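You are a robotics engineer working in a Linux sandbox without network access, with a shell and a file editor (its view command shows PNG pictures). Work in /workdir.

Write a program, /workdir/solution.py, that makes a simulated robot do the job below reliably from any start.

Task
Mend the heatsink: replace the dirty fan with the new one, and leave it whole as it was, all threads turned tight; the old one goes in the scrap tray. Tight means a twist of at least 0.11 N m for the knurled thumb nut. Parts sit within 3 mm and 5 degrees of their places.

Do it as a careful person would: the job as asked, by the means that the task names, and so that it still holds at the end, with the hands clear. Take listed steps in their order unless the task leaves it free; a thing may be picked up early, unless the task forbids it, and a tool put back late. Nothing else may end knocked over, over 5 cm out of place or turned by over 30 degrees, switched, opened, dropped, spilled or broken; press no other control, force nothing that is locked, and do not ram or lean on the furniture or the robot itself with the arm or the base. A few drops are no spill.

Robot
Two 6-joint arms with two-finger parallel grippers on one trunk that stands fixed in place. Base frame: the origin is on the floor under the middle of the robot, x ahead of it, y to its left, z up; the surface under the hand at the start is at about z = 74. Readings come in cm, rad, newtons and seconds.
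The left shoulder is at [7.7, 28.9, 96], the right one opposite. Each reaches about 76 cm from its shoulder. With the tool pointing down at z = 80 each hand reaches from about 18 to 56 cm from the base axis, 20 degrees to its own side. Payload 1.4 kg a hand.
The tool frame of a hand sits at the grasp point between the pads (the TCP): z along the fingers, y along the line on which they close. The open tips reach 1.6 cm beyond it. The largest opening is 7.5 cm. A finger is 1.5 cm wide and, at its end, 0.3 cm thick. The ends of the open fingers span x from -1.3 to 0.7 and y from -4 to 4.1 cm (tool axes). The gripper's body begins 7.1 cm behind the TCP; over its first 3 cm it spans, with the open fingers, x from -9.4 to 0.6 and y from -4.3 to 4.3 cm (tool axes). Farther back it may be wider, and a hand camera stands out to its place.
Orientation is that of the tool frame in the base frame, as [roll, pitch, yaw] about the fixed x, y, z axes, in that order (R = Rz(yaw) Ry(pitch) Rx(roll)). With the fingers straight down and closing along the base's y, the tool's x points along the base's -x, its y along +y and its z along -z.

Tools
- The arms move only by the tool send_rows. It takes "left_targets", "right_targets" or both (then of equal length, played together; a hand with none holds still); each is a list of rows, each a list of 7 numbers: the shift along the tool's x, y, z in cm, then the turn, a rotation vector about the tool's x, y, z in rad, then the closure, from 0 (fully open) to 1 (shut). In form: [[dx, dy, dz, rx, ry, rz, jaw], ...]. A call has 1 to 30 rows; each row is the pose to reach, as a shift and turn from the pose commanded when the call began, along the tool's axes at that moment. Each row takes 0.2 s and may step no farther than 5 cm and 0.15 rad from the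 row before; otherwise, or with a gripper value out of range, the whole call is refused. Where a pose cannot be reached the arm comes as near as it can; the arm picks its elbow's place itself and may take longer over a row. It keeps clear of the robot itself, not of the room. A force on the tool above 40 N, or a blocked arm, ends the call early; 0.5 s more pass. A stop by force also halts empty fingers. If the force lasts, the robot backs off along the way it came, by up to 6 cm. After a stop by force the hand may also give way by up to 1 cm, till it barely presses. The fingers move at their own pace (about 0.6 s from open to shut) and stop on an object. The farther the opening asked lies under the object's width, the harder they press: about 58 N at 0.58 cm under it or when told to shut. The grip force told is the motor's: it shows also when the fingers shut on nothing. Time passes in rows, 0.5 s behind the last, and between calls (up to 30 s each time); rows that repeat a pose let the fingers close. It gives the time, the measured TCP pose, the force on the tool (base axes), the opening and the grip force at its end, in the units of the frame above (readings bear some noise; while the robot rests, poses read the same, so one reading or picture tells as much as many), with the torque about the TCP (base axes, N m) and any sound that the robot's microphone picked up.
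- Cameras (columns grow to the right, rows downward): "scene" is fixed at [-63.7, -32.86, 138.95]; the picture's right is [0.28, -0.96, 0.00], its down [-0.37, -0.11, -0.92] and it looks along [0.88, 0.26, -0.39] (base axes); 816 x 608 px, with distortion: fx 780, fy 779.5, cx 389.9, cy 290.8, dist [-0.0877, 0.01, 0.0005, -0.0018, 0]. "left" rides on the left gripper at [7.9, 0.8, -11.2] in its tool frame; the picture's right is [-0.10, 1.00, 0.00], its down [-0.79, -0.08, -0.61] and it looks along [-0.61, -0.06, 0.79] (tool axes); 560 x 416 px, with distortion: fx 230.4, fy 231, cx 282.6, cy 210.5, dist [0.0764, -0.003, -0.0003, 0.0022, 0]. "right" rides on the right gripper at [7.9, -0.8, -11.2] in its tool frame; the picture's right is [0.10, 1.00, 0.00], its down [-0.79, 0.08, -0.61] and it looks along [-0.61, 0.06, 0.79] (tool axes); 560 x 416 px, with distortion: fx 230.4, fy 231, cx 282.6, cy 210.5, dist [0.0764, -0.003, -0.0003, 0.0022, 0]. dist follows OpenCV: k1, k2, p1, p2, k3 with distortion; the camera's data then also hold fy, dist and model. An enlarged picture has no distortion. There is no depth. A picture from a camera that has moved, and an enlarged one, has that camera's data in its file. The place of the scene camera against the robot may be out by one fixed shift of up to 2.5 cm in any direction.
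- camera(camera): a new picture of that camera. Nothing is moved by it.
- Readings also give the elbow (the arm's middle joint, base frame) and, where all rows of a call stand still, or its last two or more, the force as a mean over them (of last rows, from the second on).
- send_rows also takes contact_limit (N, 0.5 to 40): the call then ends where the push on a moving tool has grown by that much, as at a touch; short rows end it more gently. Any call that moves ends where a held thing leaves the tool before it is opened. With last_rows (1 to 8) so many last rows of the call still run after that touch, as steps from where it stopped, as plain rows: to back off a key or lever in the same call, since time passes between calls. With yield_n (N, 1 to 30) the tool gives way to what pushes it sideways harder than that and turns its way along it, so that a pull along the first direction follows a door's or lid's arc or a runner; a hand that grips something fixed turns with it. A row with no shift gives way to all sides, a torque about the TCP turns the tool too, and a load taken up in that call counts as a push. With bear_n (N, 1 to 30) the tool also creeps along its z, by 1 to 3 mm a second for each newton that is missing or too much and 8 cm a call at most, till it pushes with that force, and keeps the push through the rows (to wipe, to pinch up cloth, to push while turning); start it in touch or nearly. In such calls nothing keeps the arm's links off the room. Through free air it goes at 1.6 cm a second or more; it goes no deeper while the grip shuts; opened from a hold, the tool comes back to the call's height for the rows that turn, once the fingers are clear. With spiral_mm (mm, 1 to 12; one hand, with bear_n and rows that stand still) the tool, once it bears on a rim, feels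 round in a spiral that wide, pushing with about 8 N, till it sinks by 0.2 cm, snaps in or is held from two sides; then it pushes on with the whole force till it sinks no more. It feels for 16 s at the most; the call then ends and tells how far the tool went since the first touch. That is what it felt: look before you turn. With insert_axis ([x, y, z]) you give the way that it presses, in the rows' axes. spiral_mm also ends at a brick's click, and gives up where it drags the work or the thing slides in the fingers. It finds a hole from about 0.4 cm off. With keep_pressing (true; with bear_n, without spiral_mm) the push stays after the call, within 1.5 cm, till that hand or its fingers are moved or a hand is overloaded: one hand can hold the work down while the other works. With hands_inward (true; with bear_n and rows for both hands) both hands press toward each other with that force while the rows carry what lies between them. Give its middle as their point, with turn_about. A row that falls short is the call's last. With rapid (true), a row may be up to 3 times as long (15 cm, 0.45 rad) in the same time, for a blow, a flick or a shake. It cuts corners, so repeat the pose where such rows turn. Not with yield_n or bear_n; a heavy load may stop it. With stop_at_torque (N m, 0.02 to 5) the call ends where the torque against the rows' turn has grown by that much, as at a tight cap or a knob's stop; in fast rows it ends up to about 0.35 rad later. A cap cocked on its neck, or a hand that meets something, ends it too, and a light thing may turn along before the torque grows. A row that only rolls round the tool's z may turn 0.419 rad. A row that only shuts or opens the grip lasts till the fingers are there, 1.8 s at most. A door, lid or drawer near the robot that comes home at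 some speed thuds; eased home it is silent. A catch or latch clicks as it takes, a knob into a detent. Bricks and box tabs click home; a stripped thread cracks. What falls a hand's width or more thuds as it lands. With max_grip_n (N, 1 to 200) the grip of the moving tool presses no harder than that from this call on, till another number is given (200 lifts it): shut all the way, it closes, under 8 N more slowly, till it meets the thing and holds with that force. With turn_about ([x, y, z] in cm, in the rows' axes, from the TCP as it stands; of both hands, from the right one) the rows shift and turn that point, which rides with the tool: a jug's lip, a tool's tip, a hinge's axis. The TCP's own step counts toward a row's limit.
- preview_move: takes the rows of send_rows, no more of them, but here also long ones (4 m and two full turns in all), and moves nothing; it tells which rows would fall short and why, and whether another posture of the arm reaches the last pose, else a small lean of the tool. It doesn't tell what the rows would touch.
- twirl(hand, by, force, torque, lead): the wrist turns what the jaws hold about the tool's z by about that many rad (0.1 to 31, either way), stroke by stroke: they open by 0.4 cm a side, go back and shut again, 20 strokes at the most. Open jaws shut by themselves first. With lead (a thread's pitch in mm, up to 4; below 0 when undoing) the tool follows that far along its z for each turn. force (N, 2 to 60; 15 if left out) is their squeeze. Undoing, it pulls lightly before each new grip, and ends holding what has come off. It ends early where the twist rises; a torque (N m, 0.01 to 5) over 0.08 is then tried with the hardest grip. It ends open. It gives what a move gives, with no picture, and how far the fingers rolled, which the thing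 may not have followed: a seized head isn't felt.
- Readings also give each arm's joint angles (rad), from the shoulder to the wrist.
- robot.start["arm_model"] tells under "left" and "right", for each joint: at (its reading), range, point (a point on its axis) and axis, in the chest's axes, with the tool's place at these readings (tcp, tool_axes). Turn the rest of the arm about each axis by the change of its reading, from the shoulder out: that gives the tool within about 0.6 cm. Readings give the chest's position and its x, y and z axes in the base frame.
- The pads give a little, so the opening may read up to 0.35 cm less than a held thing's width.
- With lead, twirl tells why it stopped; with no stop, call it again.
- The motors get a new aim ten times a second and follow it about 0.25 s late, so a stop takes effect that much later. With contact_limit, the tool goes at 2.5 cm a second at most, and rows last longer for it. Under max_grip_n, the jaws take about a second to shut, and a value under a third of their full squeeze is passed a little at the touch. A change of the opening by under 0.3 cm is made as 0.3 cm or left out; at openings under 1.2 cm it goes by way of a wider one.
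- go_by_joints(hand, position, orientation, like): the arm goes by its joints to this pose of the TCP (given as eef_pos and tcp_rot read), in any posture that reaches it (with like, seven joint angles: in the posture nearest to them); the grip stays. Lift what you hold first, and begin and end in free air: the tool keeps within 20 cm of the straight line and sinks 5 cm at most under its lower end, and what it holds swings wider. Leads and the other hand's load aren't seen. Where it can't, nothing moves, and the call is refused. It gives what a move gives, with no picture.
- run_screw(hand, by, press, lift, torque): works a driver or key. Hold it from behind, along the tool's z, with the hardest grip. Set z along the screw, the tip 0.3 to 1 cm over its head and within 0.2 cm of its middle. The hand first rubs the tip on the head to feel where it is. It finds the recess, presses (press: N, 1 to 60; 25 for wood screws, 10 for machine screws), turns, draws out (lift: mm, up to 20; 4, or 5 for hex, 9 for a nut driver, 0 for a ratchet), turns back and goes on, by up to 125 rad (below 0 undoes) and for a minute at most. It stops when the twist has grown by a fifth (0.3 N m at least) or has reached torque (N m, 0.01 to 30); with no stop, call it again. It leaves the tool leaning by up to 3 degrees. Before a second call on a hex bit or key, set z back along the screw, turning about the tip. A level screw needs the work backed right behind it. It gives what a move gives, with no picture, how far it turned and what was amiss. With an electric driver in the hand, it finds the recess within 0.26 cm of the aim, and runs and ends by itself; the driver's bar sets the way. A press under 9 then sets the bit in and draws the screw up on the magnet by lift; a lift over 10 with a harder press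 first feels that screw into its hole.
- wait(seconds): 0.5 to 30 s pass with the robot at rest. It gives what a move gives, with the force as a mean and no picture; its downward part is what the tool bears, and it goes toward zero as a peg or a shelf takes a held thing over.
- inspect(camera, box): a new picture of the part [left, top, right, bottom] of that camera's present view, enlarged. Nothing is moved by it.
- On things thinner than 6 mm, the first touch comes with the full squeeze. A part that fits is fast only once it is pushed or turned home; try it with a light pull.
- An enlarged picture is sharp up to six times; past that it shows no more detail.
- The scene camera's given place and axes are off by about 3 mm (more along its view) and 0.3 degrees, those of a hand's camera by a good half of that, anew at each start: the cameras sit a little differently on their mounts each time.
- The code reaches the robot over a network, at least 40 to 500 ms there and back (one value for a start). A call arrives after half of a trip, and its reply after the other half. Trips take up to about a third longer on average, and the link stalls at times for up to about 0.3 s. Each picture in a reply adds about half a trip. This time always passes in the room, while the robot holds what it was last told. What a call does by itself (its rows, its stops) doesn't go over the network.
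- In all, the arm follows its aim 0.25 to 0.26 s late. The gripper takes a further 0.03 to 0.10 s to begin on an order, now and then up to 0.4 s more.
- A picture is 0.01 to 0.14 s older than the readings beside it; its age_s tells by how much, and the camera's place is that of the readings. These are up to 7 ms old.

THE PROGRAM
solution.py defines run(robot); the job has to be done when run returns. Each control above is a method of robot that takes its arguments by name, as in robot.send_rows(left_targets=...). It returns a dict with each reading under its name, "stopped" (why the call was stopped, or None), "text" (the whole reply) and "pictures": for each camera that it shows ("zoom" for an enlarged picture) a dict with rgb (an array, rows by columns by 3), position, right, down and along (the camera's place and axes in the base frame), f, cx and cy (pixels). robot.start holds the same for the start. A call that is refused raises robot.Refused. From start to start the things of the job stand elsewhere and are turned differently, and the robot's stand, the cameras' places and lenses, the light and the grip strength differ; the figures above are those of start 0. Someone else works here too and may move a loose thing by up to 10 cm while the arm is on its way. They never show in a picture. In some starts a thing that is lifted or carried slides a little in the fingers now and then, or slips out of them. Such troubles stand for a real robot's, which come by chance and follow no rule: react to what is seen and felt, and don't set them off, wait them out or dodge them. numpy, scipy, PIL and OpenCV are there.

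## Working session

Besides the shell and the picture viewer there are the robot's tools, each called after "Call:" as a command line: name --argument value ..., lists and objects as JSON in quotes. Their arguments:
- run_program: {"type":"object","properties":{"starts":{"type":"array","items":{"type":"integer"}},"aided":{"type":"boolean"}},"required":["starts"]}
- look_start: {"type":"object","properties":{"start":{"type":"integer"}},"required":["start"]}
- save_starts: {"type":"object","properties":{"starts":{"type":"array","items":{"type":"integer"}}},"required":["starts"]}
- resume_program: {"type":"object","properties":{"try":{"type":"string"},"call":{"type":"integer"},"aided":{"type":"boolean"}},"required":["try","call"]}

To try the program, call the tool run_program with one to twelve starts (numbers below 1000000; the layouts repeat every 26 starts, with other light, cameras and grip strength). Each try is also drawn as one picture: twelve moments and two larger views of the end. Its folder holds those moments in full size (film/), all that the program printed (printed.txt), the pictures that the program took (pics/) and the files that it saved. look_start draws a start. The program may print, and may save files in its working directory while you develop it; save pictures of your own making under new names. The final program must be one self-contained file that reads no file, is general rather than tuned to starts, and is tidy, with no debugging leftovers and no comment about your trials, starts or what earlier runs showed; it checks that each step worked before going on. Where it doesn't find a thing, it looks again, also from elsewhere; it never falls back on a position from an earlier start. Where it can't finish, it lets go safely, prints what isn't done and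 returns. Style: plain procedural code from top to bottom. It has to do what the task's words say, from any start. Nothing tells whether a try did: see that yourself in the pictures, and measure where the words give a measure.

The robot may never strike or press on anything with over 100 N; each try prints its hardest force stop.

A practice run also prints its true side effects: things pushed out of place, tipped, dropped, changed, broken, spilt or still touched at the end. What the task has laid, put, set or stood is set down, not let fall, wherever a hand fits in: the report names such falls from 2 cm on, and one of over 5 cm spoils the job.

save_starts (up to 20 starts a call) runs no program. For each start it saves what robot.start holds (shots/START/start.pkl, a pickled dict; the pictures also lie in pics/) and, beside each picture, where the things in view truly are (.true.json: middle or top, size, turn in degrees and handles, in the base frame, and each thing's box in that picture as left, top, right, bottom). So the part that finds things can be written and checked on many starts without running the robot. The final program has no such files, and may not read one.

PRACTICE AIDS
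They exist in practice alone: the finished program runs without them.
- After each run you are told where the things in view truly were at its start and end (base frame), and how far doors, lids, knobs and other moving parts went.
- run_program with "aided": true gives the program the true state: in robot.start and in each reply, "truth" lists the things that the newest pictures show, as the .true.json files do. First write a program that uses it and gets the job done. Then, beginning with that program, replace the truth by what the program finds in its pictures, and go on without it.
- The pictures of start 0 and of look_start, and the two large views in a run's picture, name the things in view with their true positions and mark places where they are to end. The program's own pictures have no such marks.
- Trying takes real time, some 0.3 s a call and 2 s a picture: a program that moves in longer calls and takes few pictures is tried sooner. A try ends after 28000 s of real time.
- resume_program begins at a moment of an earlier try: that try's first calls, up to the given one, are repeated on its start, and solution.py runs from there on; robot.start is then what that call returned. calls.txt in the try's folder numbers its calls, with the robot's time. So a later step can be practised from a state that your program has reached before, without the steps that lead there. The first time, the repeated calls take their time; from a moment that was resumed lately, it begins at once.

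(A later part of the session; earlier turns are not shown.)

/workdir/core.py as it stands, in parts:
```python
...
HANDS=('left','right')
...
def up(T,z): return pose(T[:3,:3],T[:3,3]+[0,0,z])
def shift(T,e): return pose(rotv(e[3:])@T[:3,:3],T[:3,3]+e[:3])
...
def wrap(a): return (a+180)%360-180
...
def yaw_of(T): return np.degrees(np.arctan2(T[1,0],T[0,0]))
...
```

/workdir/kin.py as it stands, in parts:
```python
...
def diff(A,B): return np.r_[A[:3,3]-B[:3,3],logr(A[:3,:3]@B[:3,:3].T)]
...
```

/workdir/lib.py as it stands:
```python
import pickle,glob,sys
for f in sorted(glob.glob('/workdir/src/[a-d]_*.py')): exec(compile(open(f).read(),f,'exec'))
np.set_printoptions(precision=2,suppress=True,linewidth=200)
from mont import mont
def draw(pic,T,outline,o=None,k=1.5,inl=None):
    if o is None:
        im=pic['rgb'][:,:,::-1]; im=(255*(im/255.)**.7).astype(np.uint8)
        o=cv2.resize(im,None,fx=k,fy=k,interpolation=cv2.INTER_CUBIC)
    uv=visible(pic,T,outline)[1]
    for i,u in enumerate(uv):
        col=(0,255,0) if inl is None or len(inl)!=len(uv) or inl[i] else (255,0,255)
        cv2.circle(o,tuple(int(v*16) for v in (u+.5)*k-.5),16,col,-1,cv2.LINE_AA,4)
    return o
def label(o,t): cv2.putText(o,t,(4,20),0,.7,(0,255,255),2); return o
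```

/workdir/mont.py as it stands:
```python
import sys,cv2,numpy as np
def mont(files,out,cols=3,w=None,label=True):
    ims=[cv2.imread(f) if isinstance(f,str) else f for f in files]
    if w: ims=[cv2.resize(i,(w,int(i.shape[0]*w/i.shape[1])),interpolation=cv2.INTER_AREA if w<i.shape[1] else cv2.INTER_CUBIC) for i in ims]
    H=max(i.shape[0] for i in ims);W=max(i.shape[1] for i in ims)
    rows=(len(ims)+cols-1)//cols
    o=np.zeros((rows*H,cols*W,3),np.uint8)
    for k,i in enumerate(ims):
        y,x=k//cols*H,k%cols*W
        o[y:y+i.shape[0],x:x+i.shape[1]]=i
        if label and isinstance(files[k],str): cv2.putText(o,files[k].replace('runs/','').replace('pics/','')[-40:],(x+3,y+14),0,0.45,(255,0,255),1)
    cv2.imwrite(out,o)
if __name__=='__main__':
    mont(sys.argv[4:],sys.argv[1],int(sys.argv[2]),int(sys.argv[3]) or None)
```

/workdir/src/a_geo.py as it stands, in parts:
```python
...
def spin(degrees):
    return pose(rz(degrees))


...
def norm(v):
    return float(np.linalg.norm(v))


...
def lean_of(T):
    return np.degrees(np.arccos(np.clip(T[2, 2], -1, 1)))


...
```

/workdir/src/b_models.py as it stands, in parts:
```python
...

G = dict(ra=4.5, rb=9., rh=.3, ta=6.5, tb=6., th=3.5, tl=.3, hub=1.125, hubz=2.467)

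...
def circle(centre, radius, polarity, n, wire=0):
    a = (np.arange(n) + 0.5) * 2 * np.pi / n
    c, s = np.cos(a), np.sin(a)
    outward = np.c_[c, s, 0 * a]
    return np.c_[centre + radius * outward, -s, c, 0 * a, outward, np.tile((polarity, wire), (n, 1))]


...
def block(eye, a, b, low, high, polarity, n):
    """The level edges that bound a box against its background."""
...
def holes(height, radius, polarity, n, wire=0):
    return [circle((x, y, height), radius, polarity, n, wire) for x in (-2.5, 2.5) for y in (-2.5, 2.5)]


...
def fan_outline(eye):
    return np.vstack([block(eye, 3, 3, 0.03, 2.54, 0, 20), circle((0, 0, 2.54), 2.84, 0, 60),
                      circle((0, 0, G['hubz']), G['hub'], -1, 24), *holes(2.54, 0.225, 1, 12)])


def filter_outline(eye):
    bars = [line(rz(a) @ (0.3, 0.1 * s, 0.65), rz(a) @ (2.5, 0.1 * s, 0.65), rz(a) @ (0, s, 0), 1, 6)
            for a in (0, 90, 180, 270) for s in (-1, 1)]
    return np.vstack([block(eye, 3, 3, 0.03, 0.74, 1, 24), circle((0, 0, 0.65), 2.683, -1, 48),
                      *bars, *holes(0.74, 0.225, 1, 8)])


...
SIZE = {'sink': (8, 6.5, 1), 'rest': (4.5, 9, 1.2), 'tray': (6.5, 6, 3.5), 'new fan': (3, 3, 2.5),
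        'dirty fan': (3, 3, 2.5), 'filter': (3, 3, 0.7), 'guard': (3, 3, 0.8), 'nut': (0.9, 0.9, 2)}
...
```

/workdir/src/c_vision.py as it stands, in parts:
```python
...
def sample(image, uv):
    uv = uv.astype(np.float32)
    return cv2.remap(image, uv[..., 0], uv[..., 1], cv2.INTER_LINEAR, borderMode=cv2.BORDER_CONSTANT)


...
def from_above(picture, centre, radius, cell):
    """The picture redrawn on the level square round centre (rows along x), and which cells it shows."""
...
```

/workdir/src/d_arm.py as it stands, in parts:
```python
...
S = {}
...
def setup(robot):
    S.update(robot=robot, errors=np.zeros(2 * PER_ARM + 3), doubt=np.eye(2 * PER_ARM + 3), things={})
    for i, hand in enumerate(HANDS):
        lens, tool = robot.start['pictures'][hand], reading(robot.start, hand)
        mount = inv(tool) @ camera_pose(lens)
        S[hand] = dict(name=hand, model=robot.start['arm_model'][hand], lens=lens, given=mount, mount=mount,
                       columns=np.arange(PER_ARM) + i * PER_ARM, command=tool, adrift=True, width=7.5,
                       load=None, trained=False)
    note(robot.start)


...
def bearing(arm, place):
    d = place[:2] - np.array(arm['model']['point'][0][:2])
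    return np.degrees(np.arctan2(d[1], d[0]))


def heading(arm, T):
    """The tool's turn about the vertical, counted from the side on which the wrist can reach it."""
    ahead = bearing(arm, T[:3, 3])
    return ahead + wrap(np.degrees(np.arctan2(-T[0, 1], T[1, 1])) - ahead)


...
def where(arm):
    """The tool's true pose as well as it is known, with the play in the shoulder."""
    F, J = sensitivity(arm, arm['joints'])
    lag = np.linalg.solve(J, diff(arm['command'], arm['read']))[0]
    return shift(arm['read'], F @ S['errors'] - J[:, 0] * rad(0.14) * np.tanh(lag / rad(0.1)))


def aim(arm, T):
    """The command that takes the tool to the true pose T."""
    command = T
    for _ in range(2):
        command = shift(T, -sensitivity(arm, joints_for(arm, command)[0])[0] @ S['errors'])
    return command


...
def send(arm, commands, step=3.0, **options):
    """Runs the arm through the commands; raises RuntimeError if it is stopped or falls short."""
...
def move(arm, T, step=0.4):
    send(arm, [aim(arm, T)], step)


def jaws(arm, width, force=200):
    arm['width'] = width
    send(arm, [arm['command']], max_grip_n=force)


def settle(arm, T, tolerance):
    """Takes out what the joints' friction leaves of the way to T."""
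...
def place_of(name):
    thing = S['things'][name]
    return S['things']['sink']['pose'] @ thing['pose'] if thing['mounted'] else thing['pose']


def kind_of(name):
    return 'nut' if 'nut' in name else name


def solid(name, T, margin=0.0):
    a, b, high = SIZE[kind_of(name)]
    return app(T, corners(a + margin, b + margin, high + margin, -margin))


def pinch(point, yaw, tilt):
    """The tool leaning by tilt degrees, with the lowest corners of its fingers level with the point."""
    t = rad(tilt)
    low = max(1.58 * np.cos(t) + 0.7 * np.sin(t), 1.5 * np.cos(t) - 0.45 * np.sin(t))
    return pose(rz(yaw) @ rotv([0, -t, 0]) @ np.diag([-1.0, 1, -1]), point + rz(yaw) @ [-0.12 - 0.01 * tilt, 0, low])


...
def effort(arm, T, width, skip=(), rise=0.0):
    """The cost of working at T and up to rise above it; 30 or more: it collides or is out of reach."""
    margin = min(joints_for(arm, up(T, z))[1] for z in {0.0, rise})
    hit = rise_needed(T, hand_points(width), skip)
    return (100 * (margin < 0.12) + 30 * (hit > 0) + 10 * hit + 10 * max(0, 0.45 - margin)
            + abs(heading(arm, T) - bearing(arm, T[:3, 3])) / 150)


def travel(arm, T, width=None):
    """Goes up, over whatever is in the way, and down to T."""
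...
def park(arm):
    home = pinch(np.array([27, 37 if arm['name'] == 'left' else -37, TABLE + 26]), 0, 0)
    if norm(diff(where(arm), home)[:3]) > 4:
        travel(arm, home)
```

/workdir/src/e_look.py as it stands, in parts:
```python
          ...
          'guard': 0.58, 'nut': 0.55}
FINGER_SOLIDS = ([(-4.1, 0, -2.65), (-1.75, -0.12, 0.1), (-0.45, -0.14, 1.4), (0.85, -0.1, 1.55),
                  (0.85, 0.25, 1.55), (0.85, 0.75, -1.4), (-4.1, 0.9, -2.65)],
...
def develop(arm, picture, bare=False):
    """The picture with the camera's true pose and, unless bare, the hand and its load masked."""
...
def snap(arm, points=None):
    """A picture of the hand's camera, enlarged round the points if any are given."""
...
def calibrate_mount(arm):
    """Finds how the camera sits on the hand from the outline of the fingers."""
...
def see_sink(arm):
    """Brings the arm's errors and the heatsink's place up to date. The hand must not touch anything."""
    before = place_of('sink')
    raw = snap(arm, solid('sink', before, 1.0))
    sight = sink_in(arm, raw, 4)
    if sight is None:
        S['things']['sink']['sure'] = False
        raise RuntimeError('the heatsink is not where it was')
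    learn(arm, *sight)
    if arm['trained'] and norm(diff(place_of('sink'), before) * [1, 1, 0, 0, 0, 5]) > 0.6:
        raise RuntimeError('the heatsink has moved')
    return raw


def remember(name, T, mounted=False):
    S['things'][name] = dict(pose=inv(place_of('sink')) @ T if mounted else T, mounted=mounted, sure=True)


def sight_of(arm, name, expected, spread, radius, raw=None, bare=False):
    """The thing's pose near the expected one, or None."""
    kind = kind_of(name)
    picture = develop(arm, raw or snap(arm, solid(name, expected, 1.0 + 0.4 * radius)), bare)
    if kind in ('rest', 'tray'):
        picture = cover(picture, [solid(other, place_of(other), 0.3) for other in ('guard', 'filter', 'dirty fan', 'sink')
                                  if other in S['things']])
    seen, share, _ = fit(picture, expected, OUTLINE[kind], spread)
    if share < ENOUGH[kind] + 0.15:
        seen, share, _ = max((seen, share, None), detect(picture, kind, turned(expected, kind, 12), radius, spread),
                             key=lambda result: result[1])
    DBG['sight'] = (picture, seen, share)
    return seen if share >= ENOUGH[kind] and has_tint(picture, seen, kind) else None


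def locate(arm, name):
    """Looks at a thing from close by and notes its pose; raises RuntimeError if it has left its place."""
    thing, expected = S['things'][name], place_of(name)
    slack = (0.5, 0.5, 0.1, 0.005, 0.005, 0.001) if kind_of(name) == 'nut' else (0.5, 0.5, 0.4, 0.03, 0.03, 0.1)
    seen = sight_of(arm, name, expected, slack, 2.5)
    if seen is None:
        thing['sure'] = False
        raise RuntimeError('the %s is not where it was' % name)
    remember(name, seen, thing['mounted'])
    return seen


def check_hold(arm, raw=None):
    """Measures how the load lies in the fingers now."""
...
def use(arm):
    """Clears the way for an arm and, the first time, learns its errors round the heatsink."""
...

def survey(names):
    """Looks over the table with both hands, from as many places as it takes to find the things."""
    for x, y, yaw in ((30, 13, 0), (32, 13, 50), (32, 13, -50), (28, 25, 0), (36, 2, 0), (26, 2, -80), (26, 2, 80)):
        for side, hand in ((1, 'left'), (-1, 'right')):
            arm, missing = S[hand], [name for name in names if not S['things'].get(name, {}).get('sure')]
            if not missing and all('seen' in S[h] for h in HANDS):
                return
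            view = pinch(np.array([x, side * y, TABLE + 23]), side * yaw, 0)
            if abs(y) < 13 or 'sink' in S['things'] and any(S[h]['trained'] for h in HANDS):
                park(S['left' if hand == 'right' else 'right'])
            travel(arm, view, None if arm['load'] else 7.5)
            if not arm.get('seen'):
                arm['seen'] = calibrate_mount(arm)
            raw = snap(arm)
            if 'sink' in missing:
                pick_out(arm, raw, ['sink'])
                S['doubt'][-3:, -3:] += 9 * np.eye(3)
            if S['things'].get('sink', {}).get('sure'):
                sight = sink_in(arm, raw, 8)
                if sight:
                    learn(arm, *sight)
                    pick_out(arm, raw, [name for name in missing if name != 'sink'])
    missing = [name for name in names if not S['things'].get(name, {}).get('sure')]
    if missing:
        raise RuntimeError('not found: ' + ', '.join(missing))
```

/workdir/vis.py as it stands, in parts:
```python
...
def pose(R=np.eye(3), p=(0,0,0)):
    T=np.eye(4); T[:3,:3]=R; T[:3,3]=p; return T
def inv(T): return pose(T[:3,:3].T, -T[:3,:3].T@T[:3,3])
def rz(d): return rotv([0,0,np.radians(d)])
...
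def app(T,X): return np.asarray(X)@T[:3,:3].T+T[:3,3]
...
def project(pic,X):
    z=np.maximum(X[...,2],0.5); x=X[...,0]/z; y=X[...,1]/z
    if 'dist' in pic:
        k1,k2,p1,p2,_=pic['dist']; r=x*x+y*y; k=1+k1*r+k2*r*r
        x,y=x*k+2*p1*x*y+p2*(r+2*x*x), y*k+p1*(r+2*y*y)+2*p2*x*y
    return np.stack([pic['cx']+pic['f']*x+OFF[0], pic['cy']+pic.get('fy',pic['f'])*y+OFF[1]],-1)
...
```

```bash
cd /workdir; python3 - <<'E'
s=open('src/b_models.py').read()
s=s.replace("block(eye, 3, 3, 0.03, 2.54, 0, 20), circle((0, 0, 2.54), 2.84, 0, 60)","block(eye, 3, 3, 0, 2.51, 0, 20), circle((0, 0, 2.51), 2.84, 0, 60)").replace("*holes(2.54,","*holes(2.51,").replace("hubz=2.467","hubz=2.437")
s=s.replace("0.65)","0.62)").replace("block(eye, 3, 3, 0.03, 0.74, 1, 24)","block(eye, 3, 3, 0, 0.71, 1, 24)").replace("holes(0.74,","holes(0.71,")
open('src/b_models.py','w').write(s)
s=open('src/e_look.py').read()
s=s.replace("    DBG['sight'] = (picture, seen, share)\n","    S['picture'] = picture\n    DBG['sight'] = (picture, seen, share)\n")
s=s.replace('''    remember(name, seen, thing['mounted'])
    return seen
''','''    if name == 'dirty fan' and thing['mounted']:
        S['label'] = hub_label(seen, 0.9)
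    if name == 'new fan' and 'label' in S:
        seen = max((seen @ spin(a) for a in (0, 90, 180, 270)),
                   key=lambda T: cv2.matchTemplate(hub_label(T, 1.05), S['label'], cv2.TM_CCOEFF_NORMED).max())
    remember(name, seen, thing['mounted'])
    return seen
''')
s=s.replace('''def locate(arm, name):''','''def hub_label(T, radius):
    """The writing on the hub of the fan at T, from the last picture, in the fan's own axes."""
    steps = np.arange(-radius, radius, 0.025)
    grid = np.stack(np.meshgrid(steps, steps, [2.44]), -1)[:, :, 0]
    grey = sample(S['picture']['rgb'].astype(np.float32).mean(2), project(S['picture'], app(T, grid)))
    inside = np.hypot(grid[..., 0], grid[..., 1]) < 0.95
    return cv2.GaussianBlur(np.where(inside, grey, np.median(grey[inside])), (0, 0), 1)


def locate(arm, name):''')
s=s.replace('''def survey(names):''','''def chart_table(arm, raw):
    """Adds to the map of bare table what this picture shows of it: smooth, bright and joined to the heatsink."""
    image, shown = from_above(develop(arm, raw), MAP_MIDDLE, MAP_RADIUS, MAP_CELL)
    level = np.log(image + 25)
    slope = np.hypot(cv2.Sobel(level, cv2.CV_32F, 1, 0), cv2.Sobel(level, cv2.CV_32F, 0, 1)).max(2) / 8
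    local = abs(app(inv(place_of('sink')), MAP_PLACES))
    ring = shown & (abs(np.maximum(local[..., 0] - 8, local[..., 1] - 6.5) - 2) < 1)
    if ring.any():
        bright = image.mean(2) > 0.6 * np.percentile(image.mean(2)[ring], 75)
        patches = cv2.connectedComponents(np.uint8(shown & bright & (slope < 0.035)), connectivity=4)[1]
        S['bare'] = S.get('bare', False) | np.isin(patches, patches[ring & (patches > 0)])


def survey(names):''')
s=s.replace("                    learn(arm, *sight)\n","                    learn(arm, *sight)\n                    chart_table(arm, raw)\n")
s=s.replace("FINGER_SOLIDS = ","""MAP_MIDDLE, MAP_RADIUS, MAP_CELL = np.array([42, 0, TABLE]), 34, 0.5
MAP_PLACES = MAP_MIDDLE + np.moveaxis(np.mgrid[-68:69, -68:69, 0:1][..., 0], 0, -1) * MAP_CELL
FINGER_SOLIDS = """)
s=s.replace("    for x, y, yaw in ((30, 13, 0), (32, 13, 50), (32, 13, -50),","    for x, y, yaw in ((32, 13, -40), (32, 13, 40), (30, 13, 0),")
s=s.replace("if not missing and all('seen' in S[h] for h in HANDS):","if not missing and all(S[h]['looks'] > 1 for h in HANDS):")
s=s.replace("""            if not arm.get('seen'):
                arm['seen'] = calibrate_mount(arm)
""","""            arm['looks'] += 1
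            if not arm['gauged'] and not arm['trained']:
                arm['gauged'] = calibrate_mount(arm)
""")
open('src/e_look.py','w').write(s)
s=open('src/d_arm.py').read()
s=s.replace("load=None, trained=False)","load=None, looks=0, gauged=False, trained=False)")
open('src/d_arm.py','w').write(s)
E
cat > src/f_parts.py <<'E'


# ---------------------------------------------------------------- carrying parts

STUDS = {'first nut': (2.5, 2.5), 'second nut': (-2.5, -2.5)}
STUD_TIP = 9.8
SEAT = {'dirty fan': 5.8, 'new fan': 5.8, 'filter': 8.3, 'guard': 9.0, 'nut': 9.15}
# How high above a part's foot the fingers end, how wide they open for it, and what they read on it.
GRASP = {'dirty fan': (0.9, 7.5, 5.96), 'new fan': (0.9, 7.5, 5.96), 'filter': (0.27, 7.5, 5.96),
         'guard': (0.27, 7.5, 5.57), 'nut': (1.05, 3.6, 1.66)}
NUT_TILT = 13
PECKS = [(0, 0), (0, 0), (0.12, 0), (-0.12, 0), (0, 0.12), (0, -0.12), (0.2, 0.1), (-0.2, -0.1)]


def holder(name):
    return next((S[hand] for hand in HANDS if S[hand]['load'] == name), None)


def holds(arm, name):
    return abs(arm['opening'] - GRASP[kind_of(name)][2]) < 0.25


def on_base(base, T):
    return T if base is None else place_of(base) @ T


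def choose(name, base, goals):
    """The arm, its pose on the part and the goal that cost least. Goals are (extra cost, pose on base)."""
    kind, arm = kind_of(name), holder(name)
    height, width, _ = GRASP[kind]
    plans = []
    if arm:
        grasps = [(0, arm, inv(arm['held']))]
    else:
        source, grasps = place_of(name), []
        skip, rise = (('sink',), STUD_TIP + 1 - SEAT[kind]) if S['things'][name]['mounted'] else ((name, 'rest', 'tray'), 3.5)
        for hand in HANDS:
            for tilt in (NUT_TILT, 0, 26) if kind == 'nut' else (8, 0, 16, 24, 31, 37, -10):
                for side in range(0, 360, 45 if kind == 'nut' else 90):
                    grasp = pinch(np.array([0, 0, height]), side, tilt)
                    cost = effort(S[hand], source @ grasp, width, skip, rise) + abs(tilt - 10) / 15
                    grasps += [(cost + 0.5 * (not S[hand]['trained']), S[hand], grasp)] * (cost < 100)
    for cost, arm, grasp in sorted(grasps, key=lambda item: item[0])[:24]:
        rise = STUD_TIP + 1.2 - SEAT[kind] if base == 'sink' else 3.0
        plans += [(cost + extra + effort(arm, on_base(base, goal) @ grasp, width, (name, base), rise), arm, grasp, goal)
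                  for extra, goal in goals]
    plan = min(plans, key=lambda item: item[0], default=(100,))
    DBG['plan'] = plan
    if plan[0] >= 100:
        raise RuntimeError('no arm can take the %s there' % name)
    return plan


def fetch(name, base, goals):
    """Gets the part into a hand that can take it to one of the goals; gives the arm and the goal."""
    if holder(name):
        _, arm, _, goal = choose(name, base, goals)
        return arm, goal
    kind = kind_of(name)
    for _ in range(4):
        _, arm, grasp, goal = choose(name, base, goals)
        use(arm)
        planned, mounted = place_of(name), S['things'][name]['mounted']
        travel(arm, up(planned @ grasp, 3.5), GRASP[kind][1])
        if mounted:
            see_sink(arm)
        if norm(diff(locate(arm, name), planned) * [1, 1, 1, 6, 6, 6]) < 1.5:
            break
    move(arm, up(place_of(name) @ grasp, 0.6))
    if mounted:
        see_sink(arm)
    part = locate(arm, name)
    move(arm, part @ grasp, 0.2)
    settle(arm, part @ grasp, 0.06 if mounted else 0.1)
    jaws(arm, 0, 25)
    if not holds(arm, name):
        raise RuntimeError('the fingers did not close on the %s' % name)
    arm.update(load=name, held=inv(where(arm)) @ part)
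    arm['held'][1, 3] = 0
    move(arm, up(part @ grasp, STUD_TIP + 1.2 - SEAT[kind] if mounted else 2.5), 0.25)
    remember(name, where(arm) @ arm['held'])
    if mounted:
        see_sink(arm)
    return arm, goal


def let_go(arm, T, mounted=False):
    """Opens the fingers on the load, which rests at T, and lifts the hand clear."""
    name = arm['load']
    if not holds(arm, name):
        raise RuntimeError('the %s has left the fingers' % name)
    jaws(arm, GRASP[kind_of(name)][1])
    arm['load'] = None
    remember(name, T, mounted)
    send(arm, [up(arm['command'], 3.0)], 0.6)


def lay(name, base, goals):
    """Sets a part down at one of the goals and sees that it lies there."""
    find(name)
    find(base)
    arm, goal = fetch(name, base, goals)
    travel(arm, up(on_base(base, goal) @ inv(arm['held']), 3.0))
    if base:
        planned = place_of(base)
        if norm(diff(locate(arm, base), planned)[:2]) > 1.5:
            raise RuntimeError('the %s has moved' % base)
    if name != 'guard':
        check_hold(arm)
    target = on_base(base, goal)
    move(arm, up(target @ inv(arm['held']), -0.4), 0.25)
    let_go(arm, target)
    seen = locate(arm, name)
    if norm(diff(seen, target)[:2]) > 2 or lean_of(seen) > 10:
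        raise RuntimeError('the %s does not lie well' % name)


def load_on_sink(arm):
    """The pose of the load in the heatsink's frame, by sight alone: it holds while the load touches."""
    sight = sink_in(arm, snap(arm, solid('sink', place_of('sink'), 1.0)))
    if kind_of(arm['load']) != 'nut':
        check_hold(arm)
    return inv(sight[0] if sight else place_of('sink')) @ where(arm) @ arm['held']


def peck(arm, goal, depth, entered):
    """Lowers the load from over the studs' tips until it goes on by at least entered cm."""
    def tool(height, offset=(0, 0)):
        part = place_of('sink') @ up(goal, STUD_TIP + height - goal[2, 3])
        return shift(part, np.r_[rz(heading(arm, where(arm))) @ (*offset, 0), 0, 0, 0]) @ inv(arm['held'])

    travel(arm, tool(1.2))
    for offset in PECKS:
        see_sink(arm)
        check_hold(arm)
        move(arm, tool(0.3, offset), 0.2)
        see_sink(arm)
        settle(arm, tool(0.25, offset), 0.05)
        DBG['hover'] = diff(where(arm), tool(0.25))
        send(arm, [up(arm['command'], -0.25 - depth)], 0.15)
        part = load_on_sink(arm)
        DBG['peck'](part, goal)
        if part[2, 3] < STUD_TIP - entered and lean_of(part) < 3 and norm(diff(part, goal)[:2]) < 0.25:
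            return
        move(arm, tool(1.2), 0.3)
    raise RuntimeError('the %s does not go onto the studs' % arm['load'])


def seated(name):
    T = S['things'][name]['pose']
    return (S['things'][name]['mounted'] and norm(T[:2, 3]) < 0.2 and abs(T[2, 3] - SEAT[name]) < 0.2
            and lean_of(T) < 3 and abs(wrap(yaw_of(T), 90)) < 3)


def mount(name):
    """Puts a part onto the studs, turned as the one before it was if an arm can, and sees that it sits."""
    find('sink')
    find(name)
    goals = [((20 if name == 'new fan' else 0.6) * (a != 0), pose(rz(a), (0, 0, SEAT[name]))) for a in (0, 90, 180, 270)]
    arm, goal = fetch(name, 'sink', goals)
    peck(arm, goal, 0.7, 0.3)
    move(arm, place_of('sink') @ up(goal, -0.4) @ inv(arm['held']), 0.25)
    DBG['peck'](load_on_sink(arm), goal)
    let_go(arm, place_of('sink') @ goal, mounted=True)
    see_sink(arm)
    locate(arm, name)
    if not seated(name):
        raise RuntimeError('the %s does not sit flat' % name)


def free_places(name, count=8):
    """Goals on bare table, with room round them, near the heatsink."""
    bare = S['bare'].copy()
    for other, thing in S['things'].items():
        if other != name and not thing['mounted'] and not holder(other):
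            local, (a, b, _) = abs(app(inv(thing['pose']), MAP_PLACES)), SIZE[kind_of(other)]
            bare &= (local[..., 0] > a) | (local[..., 1] > b)
    room = cv2.distanceTransform(np.uint8(bare), cv2.DIST_L2, 5) * MAP_CELL - SIZE[kind_of(name)][0]
    distance = np.linalg.norm((MAP_PLACES - place_of('sink')[:3, 3])[..., :2], axis=2)
    cost = 2 * np.maximum(0, 3.5 - room) + 50 * (room < 1) + 0.2 * distance + 0.1 * np.hypot(MAP_PLACES[..., 0], MAP_PLACES[..., 1])
    places = []
    for _ in range(count):
        best = np.unravel_index(cost.argmin(), cost.shape)
        places.append((cost[best], MAP_PLACES[best]))
        cost[np.linalg.norm(MAP_PLACES - MAP_PLACES[best], axis=2) < 3] = 1000
    return [(extra - places[0][0], pose(rz(a), place)) for extra, place in places for a in range(0, 360, 45)]


def find(name):
    if name is None or holder(name) or S['things'][name]['sure']:
        return
    if name in ('sink', 'rest', 'tray', 'new fan'):
        return survey([name])
    raise ValueError('the %s is lost' % name)
E
cat > src/g_nuts.py <<'E'


# ---------------------------------------------------------------- the thumb nuts
# A nut is turned in strokes of the whole hand, which leans so that the wrist stays over the stud.

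SWING = 100
RISE_PER_STROKE = 0.039
FREE_RISE = 0.42


def nut_seat(name, rise=0.0):
    return pose(p=(*STUDS[name], SEAT['nut'] + rise))


def nut_grip(arm, name, rise, turn):
    point = app(place_of('sink') @ nut_seat(name, rise), (0, 0, GRASP['nut'][0]))
    return pinch(point, bearing(arm, point) + turn, NUT_TILT)


def nut_arm(name):
    return min((S[hand] for hand in HANDS),
               key=lambda arm: sum(effort(arm, nut_grip(arm, name, 0, a), 3.6, ('sink',), 2) for a in (-SWING, 0, SWING)))


def swing(arm, name, rise, a, b):
    turns = np.linspace(a, b, int(abs(b - a) / 7.8) + 2)[1:]
    return [aim(arm, nut_grip(arm, name, rise, turn)) for turn in turns]


def nut_rise(arm, name, raw, guess):
    """How far the nut stands above its seat, from where the line of sight to it passes the stud."""
    seat = place_of('sink') @ nut_seat(name)
    seen = sight_of(arm, name, up(seat, guess), (0.3, 0.3, 0.05, 0.003, 0.003, 0.001), 0.6, raw)
    if seen is not None:
        eye, top = app(inv(seat), [S['picture']['camera'][:3, 3], app(seen, (0, 0, 1.5))])
        ray = top - eye
        nearest = eye - ray * (eye[:2] @ ray[:2]) / (ray[:2] @ ray[:2])
        DBG['rise'] = nearest - [0, 0, 1.5]
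        if norm(nearest[:2]) < 0.2 and -0.2 < nearest[2] - 1.5 < FREE_RISE + 0.2:
            return nearest[2] - 1.5
    S['things'][name]['sure'] = False
    raise RuntimeError('the %s does not show on its stud' % name)


def reach_nut(arm, name, rise, turn):
    """Lowers the open fingers round the nut on its stud; gives how far it stands above its seat."""
    send(arm, [aim(arm, nut_grip(arm, name, rise + z, turn)) for z in (1.0, 0.6, 0.3, 0.1, 0.1)])
    rise = nut_rise(arm, name, see_sink(arm), rise)
    settle(arm, nut_grip(arm, name, rise, turn), 0.13)
    return rise


def grip_nut(arm, name, force):
    jaws(arm, 0, force)
    if not holds(arm, name):
        raise RuntimeError('the fingers did not close on the %s' % name)


def swing_back(arm, name, rise, a, b):
    jaws(arm, GRASP['nut'][1])
    send(arm, [aim(arm, nut_grip(arm, name, rise + z, a)) for z in (0.7, 1.4)] + swing(arm, name, rise + 1.4, a, b))


def height_over_sink(arm):
    sight = sink_in(arm, snap(arm, solid('sink', place_of('sink'), 1.0)))
    if sight is None:
        raise RuntimeError('the heatsink does not show')
    return app(inv(sight[0]) @ where(arm), (0, 0, 0))[2]


def unscrew(name):
    """Turns a nut off its stud and keeps it in the hand."""
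    arm, rise = nut_arm(name), S['things'][name]['pose'][2, 3] - SEAT['nut']
    use(arm)
    travel(arm, nut_grip(arm, name, 3.0, -SWING), GRASP['nut'][1])
    nut_rise(arm, name, see_sink(arm), rise)
    for stroke in range(24):
        rise = reach_nut(arm, name, rise, -SWING)
        DBG['stroke'](rise)
        remember(name, place_of('sink') @ nut_seat(name, rise), mounted=True)
        held = inv(where(arm)) @ place_of(name)
        grip_nut(arm, name, 30 if stroke > 0 and rise > 0.07 else 200)
        send(arm, swing(arm, name, rise - 0.25, -SWING, SWING))
        rise += RISE_PER_STROKE
        if rise > FREE_RISE - 0.08:
            low = height_over_sink(arm)
            move(arm, nut_grip(arm, name, rise + 0.9, SWING), 0.2)
            gain = height_over_sink(arm) - low
            DBG['lift'](gain)
            if gain > 0.35:
                break
            move(arm, nut_grip(arm, name, rise - 0.2, SWING), 0.3)
        swing_back(arm, name, rise, SWING, -SWING)
    else:
        raise RuntimeError('the %s does not come off' % name)
    held[1, 3] = 0
    arm.update(load=name, held=held)
    move(arm, nut_grip(arm, name, 2.0, SWING), 0.3)
    remember(name, where(arm) @ held)
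    see_sink(arm)


def take_off_nut(name):
    find('sink')
    find(name)
    if S['things'][name]['mounted']:
        unscrew(name)
    lay(name, None, free_places(name))


def start_nut(name):
    """Sets a nut on its stud and gives it a first stroke under a light push."""
    ahead = [(S[hand], inv(place_of('sink'))) for hand in HANDS]
    goals = [(0, nut_seat(name) @ spin(a)) for a in range(0, 360, 45)]
    arm, _ = fetch(name, 'sink', goals)
    tool = nut_seat(name) @ inv(arm['held'])
    ahead = bearing(arm, app(place_of('sink'), tool[:3, 3]))
    goal = nut_seat(name) @ spin(ahead + SWING - 20 - heading(arm, place_of('sink') @ tool))
    peck(arm, goal, 0.65, 0.11)
    pivot = place_of('sink') @ nut_seat(name, FREE_RISE - 0.5) @ spin(yaw_of(goal))
    send(arm, [aim(arm, pivot @ spin(-a) @ inv(arm['held'])) for a in np.linspace(0, 2 * SWING - 20, 25)[1:]])
    part = load_on_sink(arm)
    DBG['peck'](part, goal)
    if part[2, 3] > STUD_TIP - 0.11 or norm(diff(part, goal)[:2]) > 0.3:
        raise RuntimeError('the %s has not taken the thread' % name)
    let_go(arm, place_of('sink') @ nut_seat(name, FREE_RISE - RISE_PER_STROKE), mounted=True)


def twist_at_rest(arm):
    call('wait', seconds=0.7)
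    return arm['twist']


def tighten(name):
    """Runs a nut down with a grip that slips before it strains the thread, then turns it tight by feel."""
    arm, rise = nut_arm(name), S['things'][name]['pose'][2, 3] - SEAT['nut']
    use(arm)
    travel(arm, nut_grip(arm, name, 2.5, SWING), GRASP['nut'][1])
    nut_rise(arm, name, see_sink(arm), rise)
    heights = []
    while len(heights) < 3 or max(heights[-2:]) > 0.09 or heights[-3] - heights[-1] > 1.5 * RISE_PER_STROKE:
        if len(heights) > 24:
            raise RuntimeError('the %s does not run down' % name)
        rise = reach_nut(arm, name, rise, SWING)
        heights.append(rise)
        remember(name, place_of('sink') @ nut_seat(name, rise), mounted=True)
        grip_nut(arm, name, 15)
        send(arm, swing(arm, name, rise - (0.5 if rise > 0.3 else 0.1), SWING, -SWING))
        DBG['stroke'](rise)
        swing_back(arm, name, rise, -SWING, SWING)
    for _ in range(4):
        rise = reach_nut(arm, name, rise, SWING)
        send(arm, swing(arm, name, rise, SWING, SWING - 15))
        idle, twists = twist_at_rest(arm), []
        grip_nut(arm, name, 200)
        for turn in range(SWING - 15, 7 - SWING, -8):
            send(arm, swing(arm, name, rise, turn, turn - 8))
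            twists.append(twist_at_rest(arm) - idle)
            if twists[-1] > 0.2 or len(twists) > 3 and min(twists[-4:]) > 0.15:
                DBG['twist'](idle, twists)
                jaws(arm, GRASP['nut'][1])
                send(arm, [up(arm['command'], 3.0)], 0.6)
                return
        DBG['twist'](idle, twists)
        swing_back(arm, name, rise, turn - 8, SWING)
    raise RuntimeError('the %s does not come tight' % name)


def put_on_nut(name):
    find('sink')
    find(name)
    if not S['things'][name]['mounted']:
        start_nut(name)
    tighten(name)
E
cat > src/h_job.py <<'E'


# ---------------------------------------------------------------- the job

def recover():
    """After a mishap: notes a load that has gone, opens empty hands and lifts the hands a little."""
    call('wait', seconds=0.5)
    for arm in (S[hand] for hand in HANDS):
        name = arm['load']
        if name and not holds(arm, name):
            remember(name, where(arm) @ arm['held'])
            S['things'][name]['sure'], arm['load'] = False, None
        if not arm['load'] and arm['width'] == 0:
            jaws(arm, min(7.5, arm['opening'] + 2))
        if where(arm)[2, 3] < TABLE + 15:
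            send(arm, [up(arm['command'], 3.0)], 0.5)


def attempt(step, *arguments):
    for _ in range(6):
        try:
            return step(*arguments)
        except RuntimeError as trouble:
            print('Trying again:', trouble)
            recover()
    raise RuntimeError('too many mishaps')


def note_stack():
    survey(['sink', 'rest', 'tray', 'new fan'])
    for name in ('dirty fan', 'filter', 'guard'):
        remember(name, place_of('sink') @ pose(p=(0, 0, SEAT[name])), mounted=True)
    for name in STUDS:
        remember(name, place_of('sink') @ nut_seat(name), mounted=True)


def run(robot):
    setup(robot)
    square = (0, 90, 180, 270)
    steps = [('find the things', note_stack),
             ('take off the first nut', take_off_nut, 'first nut'),
             ('take off the second nut', take_off_nut, 'second nut'),
             ('lay the guard aside', lay, 'guard', 'rest', [(0, pose(rz(a), (0, 4, 1.0))) for a in square]),
             ('lay the filter aside', lay, 'filter', 'rest', [(0, pose(rz(a), (0, -4, 1.2))) for a in square]),
             ('scrap the dirty fan', lay, 'dirty fan', 'tray', [(0, pose(rz(a), (0, 0, 0.4))) for a in square]),
             ('mount the new fan', mount, 'new fan'),
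             ('mount the filter', mount, 'filter'),
             ('mount the guard', mount, 'guard'),
             ('tighten the first nut', put_on_nut, 'first nut'),
             ('tighten the second nut', put_on_nut, 'second nut')]
    while steps:
        DBG['step'](steps[0][0])
        attempt(*steps[0][1:])
        steps.pop(0)
    for hand in HANDS:
        park(S[hand])
E
cat > src/z_dev.py <<'E'


# dev hooks
import pickle,traceback,time
np.set_printoptions(precision=2,suppress=True,linewidth=200)
LOG=[]; NOTES=[]
def say(*a): NOTES.append(f"[{len(LOG)}] "+' '.join(f'{x:.2f}' if isinstance(x,float) else str(x) for x in a))
_call=call
def call(control,**kw):
    r=_call(control,**kw); LOG.append(dict(name=control,kw=kw,r={k:v for k,v in r.items() if k not in ('pictures','text')},cmd={h:S[h]['command'] for h in HANDS})); return r
def _small(p): return dict({k:v for k,v in p.items() if k not in('rgb','free')},jpg=cv2.imencode('.jpg',p['rgb'],[1,96])[1],free=cv2.imencode('.png',np.uint8(p['free']))[1])
_sight_of=sight_of
def sight_of(arm,name,expected,*a,**k):
    r=_sight_of(arm,name,expected,*a,**k); p,T,sh=DBG['sight']
    LOG[-1].setdefault('sights',[]).append(dict(pic=_small(p),name=name,T=T,share=sh,expected=expected,tool=where(arm)))
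    if r is None or not ('nut' in name and S['things'][name]['mounted']): say('  sight',name,'held' if arm['load']==name else '',float(sh),diff(T,expected)*[10,10,10,57,57,57])
    return r
_sink_in=sink_in
def sink_in(arm,raw,*a):
    r=_sink_in(arm,raw,*a)
    if r is None or DBG['sink']<.9:
        say('  sink share',DBG['sink']); LOG[-1].setdefault('sights',[]).append(dict(pic=_small(develop(arm,raw)),name='sink',T=r[0] if r else place_of('sink'),share=DBG['sink']))
    return r
_learn=learn
def learn(arm,*a):
    _learn(arm,*a); m,s=DBG['learn']
    if s>15 or not arm['trained']: say('  learn',arm['name'],m*[10,10,10,57,57,57],float(s))
_choose=choose
def choose(name,base,goals):
    try: return _choose(name,base,goals)
    finally:
        p=DBG['plan']
        if len(p)>1:
            T=on_base(base,p[3])@p[2]; say('  plan',name,float(p[0]),p[1]['name'],'tilt',int(180-lean_of(p[2])),'turn',int(heading(p[1],T)-bearing(p[1],T[:3,3])),'goal',p[3][:3,3],int(yaw_of(p[3])))
_recover=recover
def recover():
    say('MISHAP',traceback.format_exc().strip().split('\n')[-1][:150],'@',' '.join(f.name for f in traceback.extract_tb(__import__('sys').exc_info()[2])[1:])); _recover()
def _step(t):
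    say('STEP',t,LOG[-1]['r'].get('clock') if LOG else 0)
    pickle.dump({k:v for k,v in S.items() if k not in('robot','picture')},open('ck%d.pkl'%len(LOG),'wb'))
DBG['step']=_step
DBG['peck']=lambda part,goal: say('  peck',(part[:3,3]-[*goal[:2,3],STUD_TIP])*10,diff(part,goal)[3:]*57,'hover',DBG['hover'][:3]*10)
DBG['stroke']=lambda rise: say('  stroke',DBG['rise']*10,DBG['sight'][2],min(S['left']['twist'],S['right']['twist']),max(S['left']['twist'],S['right']['twist']))
DBG['lift']=lambda g: say('  lift',float(g))
DBG['twist']=lambda i,t: say('  twist',float(i),np.array(t))
_run=run
def run(robot):
    t0=time.time()
    try: _run(robot)
    except Exception as e: say('CRASH',traceback.format_exc()[-900:]); print('CRASH',repr(e))
    finally:
        say('END',time.time()-t0,time.process_time())
        open('notes.txt','w').write('\n'.join(NOTES)+'\n'); pickle.dump(dict(start=robot.start,log=LOG),open('log.pkl','wb'))
E
cat > mk.sh <<'E'
cat src/[a-h]_*.py src/z_dev.py > solution.py; python3 -c "import solution"
E
sed -i 's/\[a-d\]_/[a-h]_/' lib.py; sh mk.sh; mv vis.py kin.py core.py dev.py exp.py head.py cv1.py ba1.py fing.py plot.py lg.py tags.py old/; cp old/vis.py .
```

```text
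(no output)
```

Call:
run_program --starts '[3,1]'

```text
start 3: the program ran to its end; ended at 50 s after 26 calls; force stops 0; side effects: none; picture: runs/020_start3/film.png
truly, at the start (base frame, cm): new fan middle [22.9, -13.7, 75.2], turned 98.0 degrees; dust filter middle [41.7, -4.9, 82.6], turned -135.0 degrees; wire guard middle [41.7, -4.9, 83.4], turned -135.0 degrees; knurled thumb nut middle [41.7, -1.4, 84.1], turned -135.0 degrees; knurled thumb nut middle [41.7, -8.5, 84.1], turned -135.0 degrees; dirty fan middle [41.7, -4.9, 81.0], turned -135.0 degrees; cool scrap top [53.4, 9.6, 74.4], turned -135.0 degrees; ribbed parts rest middle [37.1, -23.0, 74.6], turned -135.0 degrees; copper heatsink middle [41.7, -4.9, 78.9], turned -135.0 degrees; brown parts box lid flap middle [24.0, -27.6, 74.1], turned to 0.0 degrees (shut 90.0, open 0.0); scrap tray middle [53.4, 9.6, 75.7], turned -135.0 degrees; brown parts box lid middle [17.5, -34.1, 74.1], turned to 0.0 degrees (shut 90.0, open 0.0); brown parts box left lid wing middle [10.2, -26.4, 74.1], turned to 0.0 degrees (shut 90.0, open 0.0); brown parts box right lid wing middle [25.3, -41.4, 74.1], turned to 0.0 degrees (shut 90.0, open 0.0); leaflet middle [69.7, -30.3, 87.3], turned -130.0 degrees
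truly, at the end (base frame, cm): new fan middle [22.9, -13.7, 75.2], turned 98.0 degrees; dust filter middle [41.7, -4.9, 82.6], turned -135.0 degrees; wire guard middle [41.7, -4.9, 83.4], turned -135.0 degrees; knurled thumb nut middle [41.7, -1.4, 84.1], turned -135.0 degrees; knurled thumb nut middle [41.7, -8.5, 84.1], turned -135.0 degrees; dirty fan middle [41.7, -4.9, 81.0], turned -135.0 degrees; cool scrap top [53.4, 9.6, 74.4], turned -135.0 degrees; copper heatsink middle [41.7, -4.9, 78.9], turned -135.0 degrees; scrap tray middle [53.4, 9.6, 75.7], turned -135.0 degrees; ribbed parts rest middle [37.1, -23.0, 74.6], turned -135.0 degrees; brown parts box right lid wing middle [25.3, -41.4, 74.1], turned to 0.0 degrees (shut 90.0, open 0.0); brown parts box lid flap middle [24.0, -27.6, 74.1], turned to 0.0 degrees (shut 90.0, open 0.0); brown parts box lid middle [17.5, -34.1, 74.1], turned to 0.0 degrees (shut 90.0, open 0.0); brown parts box right back ear middle [18.9, -49.3, 74.1], turned to 0.0 degrees (shut 90.0, open 0.0); brown parts box back wall middle [10.7, -41.0, 74.1], turned to -0.0 degrees (shut 90.0, open 0.0); brown parts box left lid wing middle [10.2, -26.4, 74.1], turned to 0.0 degrees (shut 90.0, open 0.0)
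truly, parts that move: brown parts box lid flap turns from 90 (shut) to 0 (open) degrees: 0 at the start, 0 to 0 on the way, 0 at the end; brown parts box lid turns from 90 (shut) to 0 (open) degrees: 0 at the start, 0 to 0 on the way, 0 at the end; brown parts box left lid wing turns from 90 (shut) to 0 (open) degrees: 0 at the start, 0 to 0 on the way, 0 at the end; brown parts box right lid wing turns from 90 (shut) to 0 (open) degrees: 0 at the start, 0 to 0 on the way, 0 at the end; brown parts box back wall turns from 90 (shut) to 0 (open) degrees: -0 at the start, -0 to -0 on the way, -0 at the end; brown parts box right back ear turns from 90 (shut) to 0 (open) degrees: 0 at the start, 0 to 0 on the way, 0 at the end
Trying again: the first nut does not show on its stud
CRASH ValueError('the first nut is lost')

start 1: the program ran to its end; ended at 39 s after 27 calls; force stops 0; side effects: none; picture: runs/020_start1/film.png
truly, at the start (base frame, cm): new fan middle [29.9, 1.9, 75.2], turned 8.0 degrees; dust filter middle [48.8, 9.2, 82.6], turned -135.0 degrees; wire guard middle [48.8, 9.2, 83.4], turned -135.0 degrees; knurled thumb nut middle [48.8, 12.7, 84.1], turned -135.0 degrees; knurled thumb nut middle [48.8, 5.7, 84.1], turned -135.0 degrees; dirty fan middle [48.8, 9.2, 81.0], turned -135.0 degrees; cool scrap top [60.5, 23.7, 74.4], turned -135.0 degrees; brown parts box lid flap middle [31.1, -13.4, 74.1], turned to 0.0 degrees (shut 90.0, open 0.0); brown parts box left lid wing middle [17.3, -12.2, 74.1], turned to 0.0 degrees (shut 90.0, open 0.0); brown parts box lid middle [24.6, -20.0, 74.1], turned to 0.0 degrees (shut 90.0, open 0.0); ribbed parts rest middle [44.2, -8.8, 74.6], turned -135.0 degrees; copper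 heatsink middle [48.8, 9.2, 78.9], turned -135.0 degrees; brown parts box right lid wing middle [32.3, -27.3, 74.1], turned to 0.0 degrees (shut 90.0, open 0.0); brown parts box back wall middle [17.7, -26.8, 74.1], turned to -0.0 degrees (shut 90.0, open 0.0); brown parts box right back ear middle [26.0, -35.1, 74.1], turned to 0.0 degrees (shut 90.0, open 0.0); scrap tray middle [60.5, 23.7, 75.7], turned -135.0 degrees
truly, at the end (base frame, cm): new fan middle [29.9, 1.9, 75.2], turned 8.0 degrees; dust filter middle [48.8, 9.2, 82.6], turned -135.0 degrees; wire guard middle [48.8, 9.2, 83.4], turned -135.0 degrees; knurled thumb nut middle [48.8, 12.7, 84.1], turned -135.0 degrees; knurled thumb nut middle [48.8, 5.7, 84.1], turned -135.0 degrees; dirty fan middle [48.8, 9.2, 81.0], turned -135.0 degrees; cool scrap top [60.5, 23.7, 74.4], turned -135.0 degrees; copper heatsink middle [48.8, 9.2, 78.9], turned -135.0 degrees; scrap tray middle [60.5, 23.7, 75.7], turned -135.0 degrees; ribbed parts rest middle [44.2, -8.8, 74.6], turned -135.0 degrees; brown parts box right back ear middle [26.0, -35.1, 74.1], turned to 0.0 degrees (shut 90.0, open 0.0); leaflet middle [34.2, -57.5, 87.3], turned -135.0 degrees; brown parts box right side middle [18.8, -42.3, 74.1], turned to 0.0 degrees (shut 90.0, open 0.0); brown parts box right lid wing middle [32.3, -27.3, 74.1], turned to 0.0 degrees (shut 90.0, open 0.0); brown parts box back wall middle [17.7, -26.8, 74.1], turned to -0.0 degrees (shut 90.0, open 0.0); brown parts box middle [10.5, -34.1, 74.1], turned -45.0 degrees
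truly, parts that move: brown parts box lid flap turns from 90 (shut) to 0 (open) degrees: 0 at the start, 0 to 0 on the way, 0 at the end; brown parts box left lid wing turns from 90 (shut) to 0 (open) degrees: 0 at the start, 0 to 0 on the way, 0 at the end; brown parts box lid turns from 90 (shut) to 0 (open) degrees: 0 at the start, 0 to 0 on the way, 0 at the end; brown parts box right lid wing turns from 90 (shut) to 0 (open) degrees: 0 at the start, 0 to 0 on the way, 0 at the end; brown parts box back wall turns from 90 (shut) to 0 (open) degrees: -0 at the start, -0 to -0 on the way, -0 at the end; brown parts box right back ear turns from 90 (shut) to 0 (open) degrees: 0 at the start, 0 to 0 on the way, 0 at the end; brown parts box right side turns from 90 (shut) to 0 (open) degrees: 0 at the start, 0 to 0 on the way, 0 at the end
Trying again: the first nut does not show on its stud
CRASH ValueError('the first nut is lost')
```

```bash
cd /workdir; cat runs/020_start3/notes.txt runs/020_start1/notes.txt | cut -c1-220; cat > sv.py <<'E'
# python3 sv.py RUN cols call[:k] ...   draws the logged sights
from lib import *
def load(run): return pickle.load(open(f'/workdir/runs/{run}/log.pkl','rb'))
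def big(p): return dict(p,rgb=cv2.imdecode(p['jpg'],1),free=cv2.imdecode(p['free'],0).astype(np.float32))
if __name__=='__main__':
    ims=[]
    for a in sys.argv[2:]:
        if '_' in a: L=load(a)['log']; run=a; continue
        for s in L[int(a)-1].get('sights',[]):
            p=big(s['pic']); f=OUTLINE[kind_of(s['name'])]; fit(p,s['T'],f,[1e-4]*6,(1.5,))
            o=draw(p,s['T'],f,inl=DBG.get('inl'),k=1); o[p['free']<.5]//=2; ims.append(label(o,f"{run[:3]} {a} {s['name']} {s['share']:.2f}"))
    mont(ims,'m1.png',int(sys.argv[1]))
E
```

```text
[0] STEP find the things 0
[5]   learn left [-0.02  0.02 -5.46  0.02  1.77  0.02] 0.49
[10]   learn right [-6.6   1.86  2.88  0.47 -0.79  0.19] 0.51
[12]   learn left [ 0.76 -1.85 -0.8  -0.    0.74 -0.1 ] 3.24
[14]   learn right [ 1.22 -0.58  0.34 -0.51 -0.5  -0.2 ] 1.06
[14] STEP take off the first nut None
[17]   learn left [-5.1  -4.39  2.7  -0.53  0.18  0.18] 2.33
[19]   learn left [-0.53 -0.1   0.22 -0.27  0.12 -0.  ] 0.32
[21]   learn left [ 0.91 -0.38  0.51 -0.03  0.01  0.08] 0.75
[23]   learn left [ 1.42 -1.97  0.53 -0.08  0.06  0.06] 1.37
[25]   sight first nut  0.45 [-0.72  1.   -0.38  0.01 -0.04  0.  ]
[25] MISHAP RuntimeError: the first nut does not show on its stud @ take_off_nut unscrew nut_rise
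[26] CRASH Traceback (most recent call last):
  File "solution.py", line 1299, in run
    try: _run(robot)
         ~~~~^^^^^^^
  File "solution.py", line 1247, in run
    attempt(*steps[0][1:])
    ~~~~~~~^^^^^^^^^^^^^^^
  File "solution.py", line 1216, in attempt
    return step(*arguments)
  File "solution.py", line 1125, in take_off_nut
    find(name)
    ~~~~^^^^^^
  File "solution.py", line 1020, in find
    raise ValueError('the %s is lost' % name)
ValueError: the first nut is lost

[26] END 41.77 4.72
[0] STEP find the things 0
[5]   learn left [ 0.04 -0.03  3.14 -3.35 -0.41  0.15] 2.75
[10]   learn right [16.8   9.91  8.29  1.19 -0.17 -0.26] 0.80
[12]   learn left [-0.42 -0.72  1.54 -0.4  -0.04 -0.3 ] 1.13
[14]   learn right [ 2.93 -2.36 -0.3  -0.21 -0.63 -0.3 ] 1.61
[14] STEP take off the first nut None
[17]   learn left [ 2.94  2.02  3.02 -0.17 -0.37 -0.1 ] 0.77
[19]   learn left [-0.62  0.62  0.11 -0.01 -0.1  -0.01] 0.61
[21]   learn left [0.31 1.19 0.58 0.11 0.24 0.12] 1.56
[23]   learn left [-0.29 -0.28  0.45 -0.06 -0.14  0.1 ] 0.53
[26] MISHAP RuntimeError: the first nut does not show on its stud @ take_off_nut unscrew nut_rise
[27] CRASH Traceback (most recent call last):
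  File "solution.py", line 1299, in run
    try: _run(robot)
         ~~~~^^^^^^^
  File "solution.py", line 1247, in run
    attempt(*steps[0][1:])
    ~~~~~~~^^^^^^^^^^^^^^^
  File "solution.py", line 1216, in attempt
    return step(*arguments)
  File "solution.py", line 1125, in take_off_nut
    find(name)
    ~~~~^^^^^^
  File "solution.py", line 1020, in find
    raise ValueError('the %s is lost' % name)
ValueError: the first nut is lost

[27] END 34.25 3.62
```

```bash
cd /workdir; wc -l src/*; python3 - <<'E'
from sv import *
ims=[]
for run,i in (('020_start3',25),('020_start1',25),('020_start1',26)):
    for s in load(run)['log'][i-1].get('sights',[]):
        p=big(s['pic']); fit(p,s['T'],nut_outline,[1e-4]*6,(1.5,)); print(s['share'],diff(s['T'],s['expected']),p['f'])
        o=draw(p,s['T'],nut_outline,inl=DBG.get('inl'),k=1); ims.append(o)
        c=project(p,app(s['T'],(0,0,1.5)))*4; ims.append(cv2.getRectSubPix(draw(p,s['T'],nut_outline,inl=DBG.get('inl'),k=4),(400,414),(float(c[0]),float(c[1]))))
mont(ims,'m1.png',4)
E
```

```text
   83 src/a_geo.py
  115 src/b_models.py
  157 src/c_vision.py
  274 src/d_arm.py
  197 src/e_look.py
  194 src/f_parts.py
  174 src/g_nuts.py
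   56 src/h_job.py
   53 src/z_dev.py
 1303 total
0.45454545454545453 [-0.07  0.1  -0.04  0.   -0.    0.  ] 538.8
0.59 [ 0.14  0.17  0.04  0.    0.   -0.  ] 536.2
```

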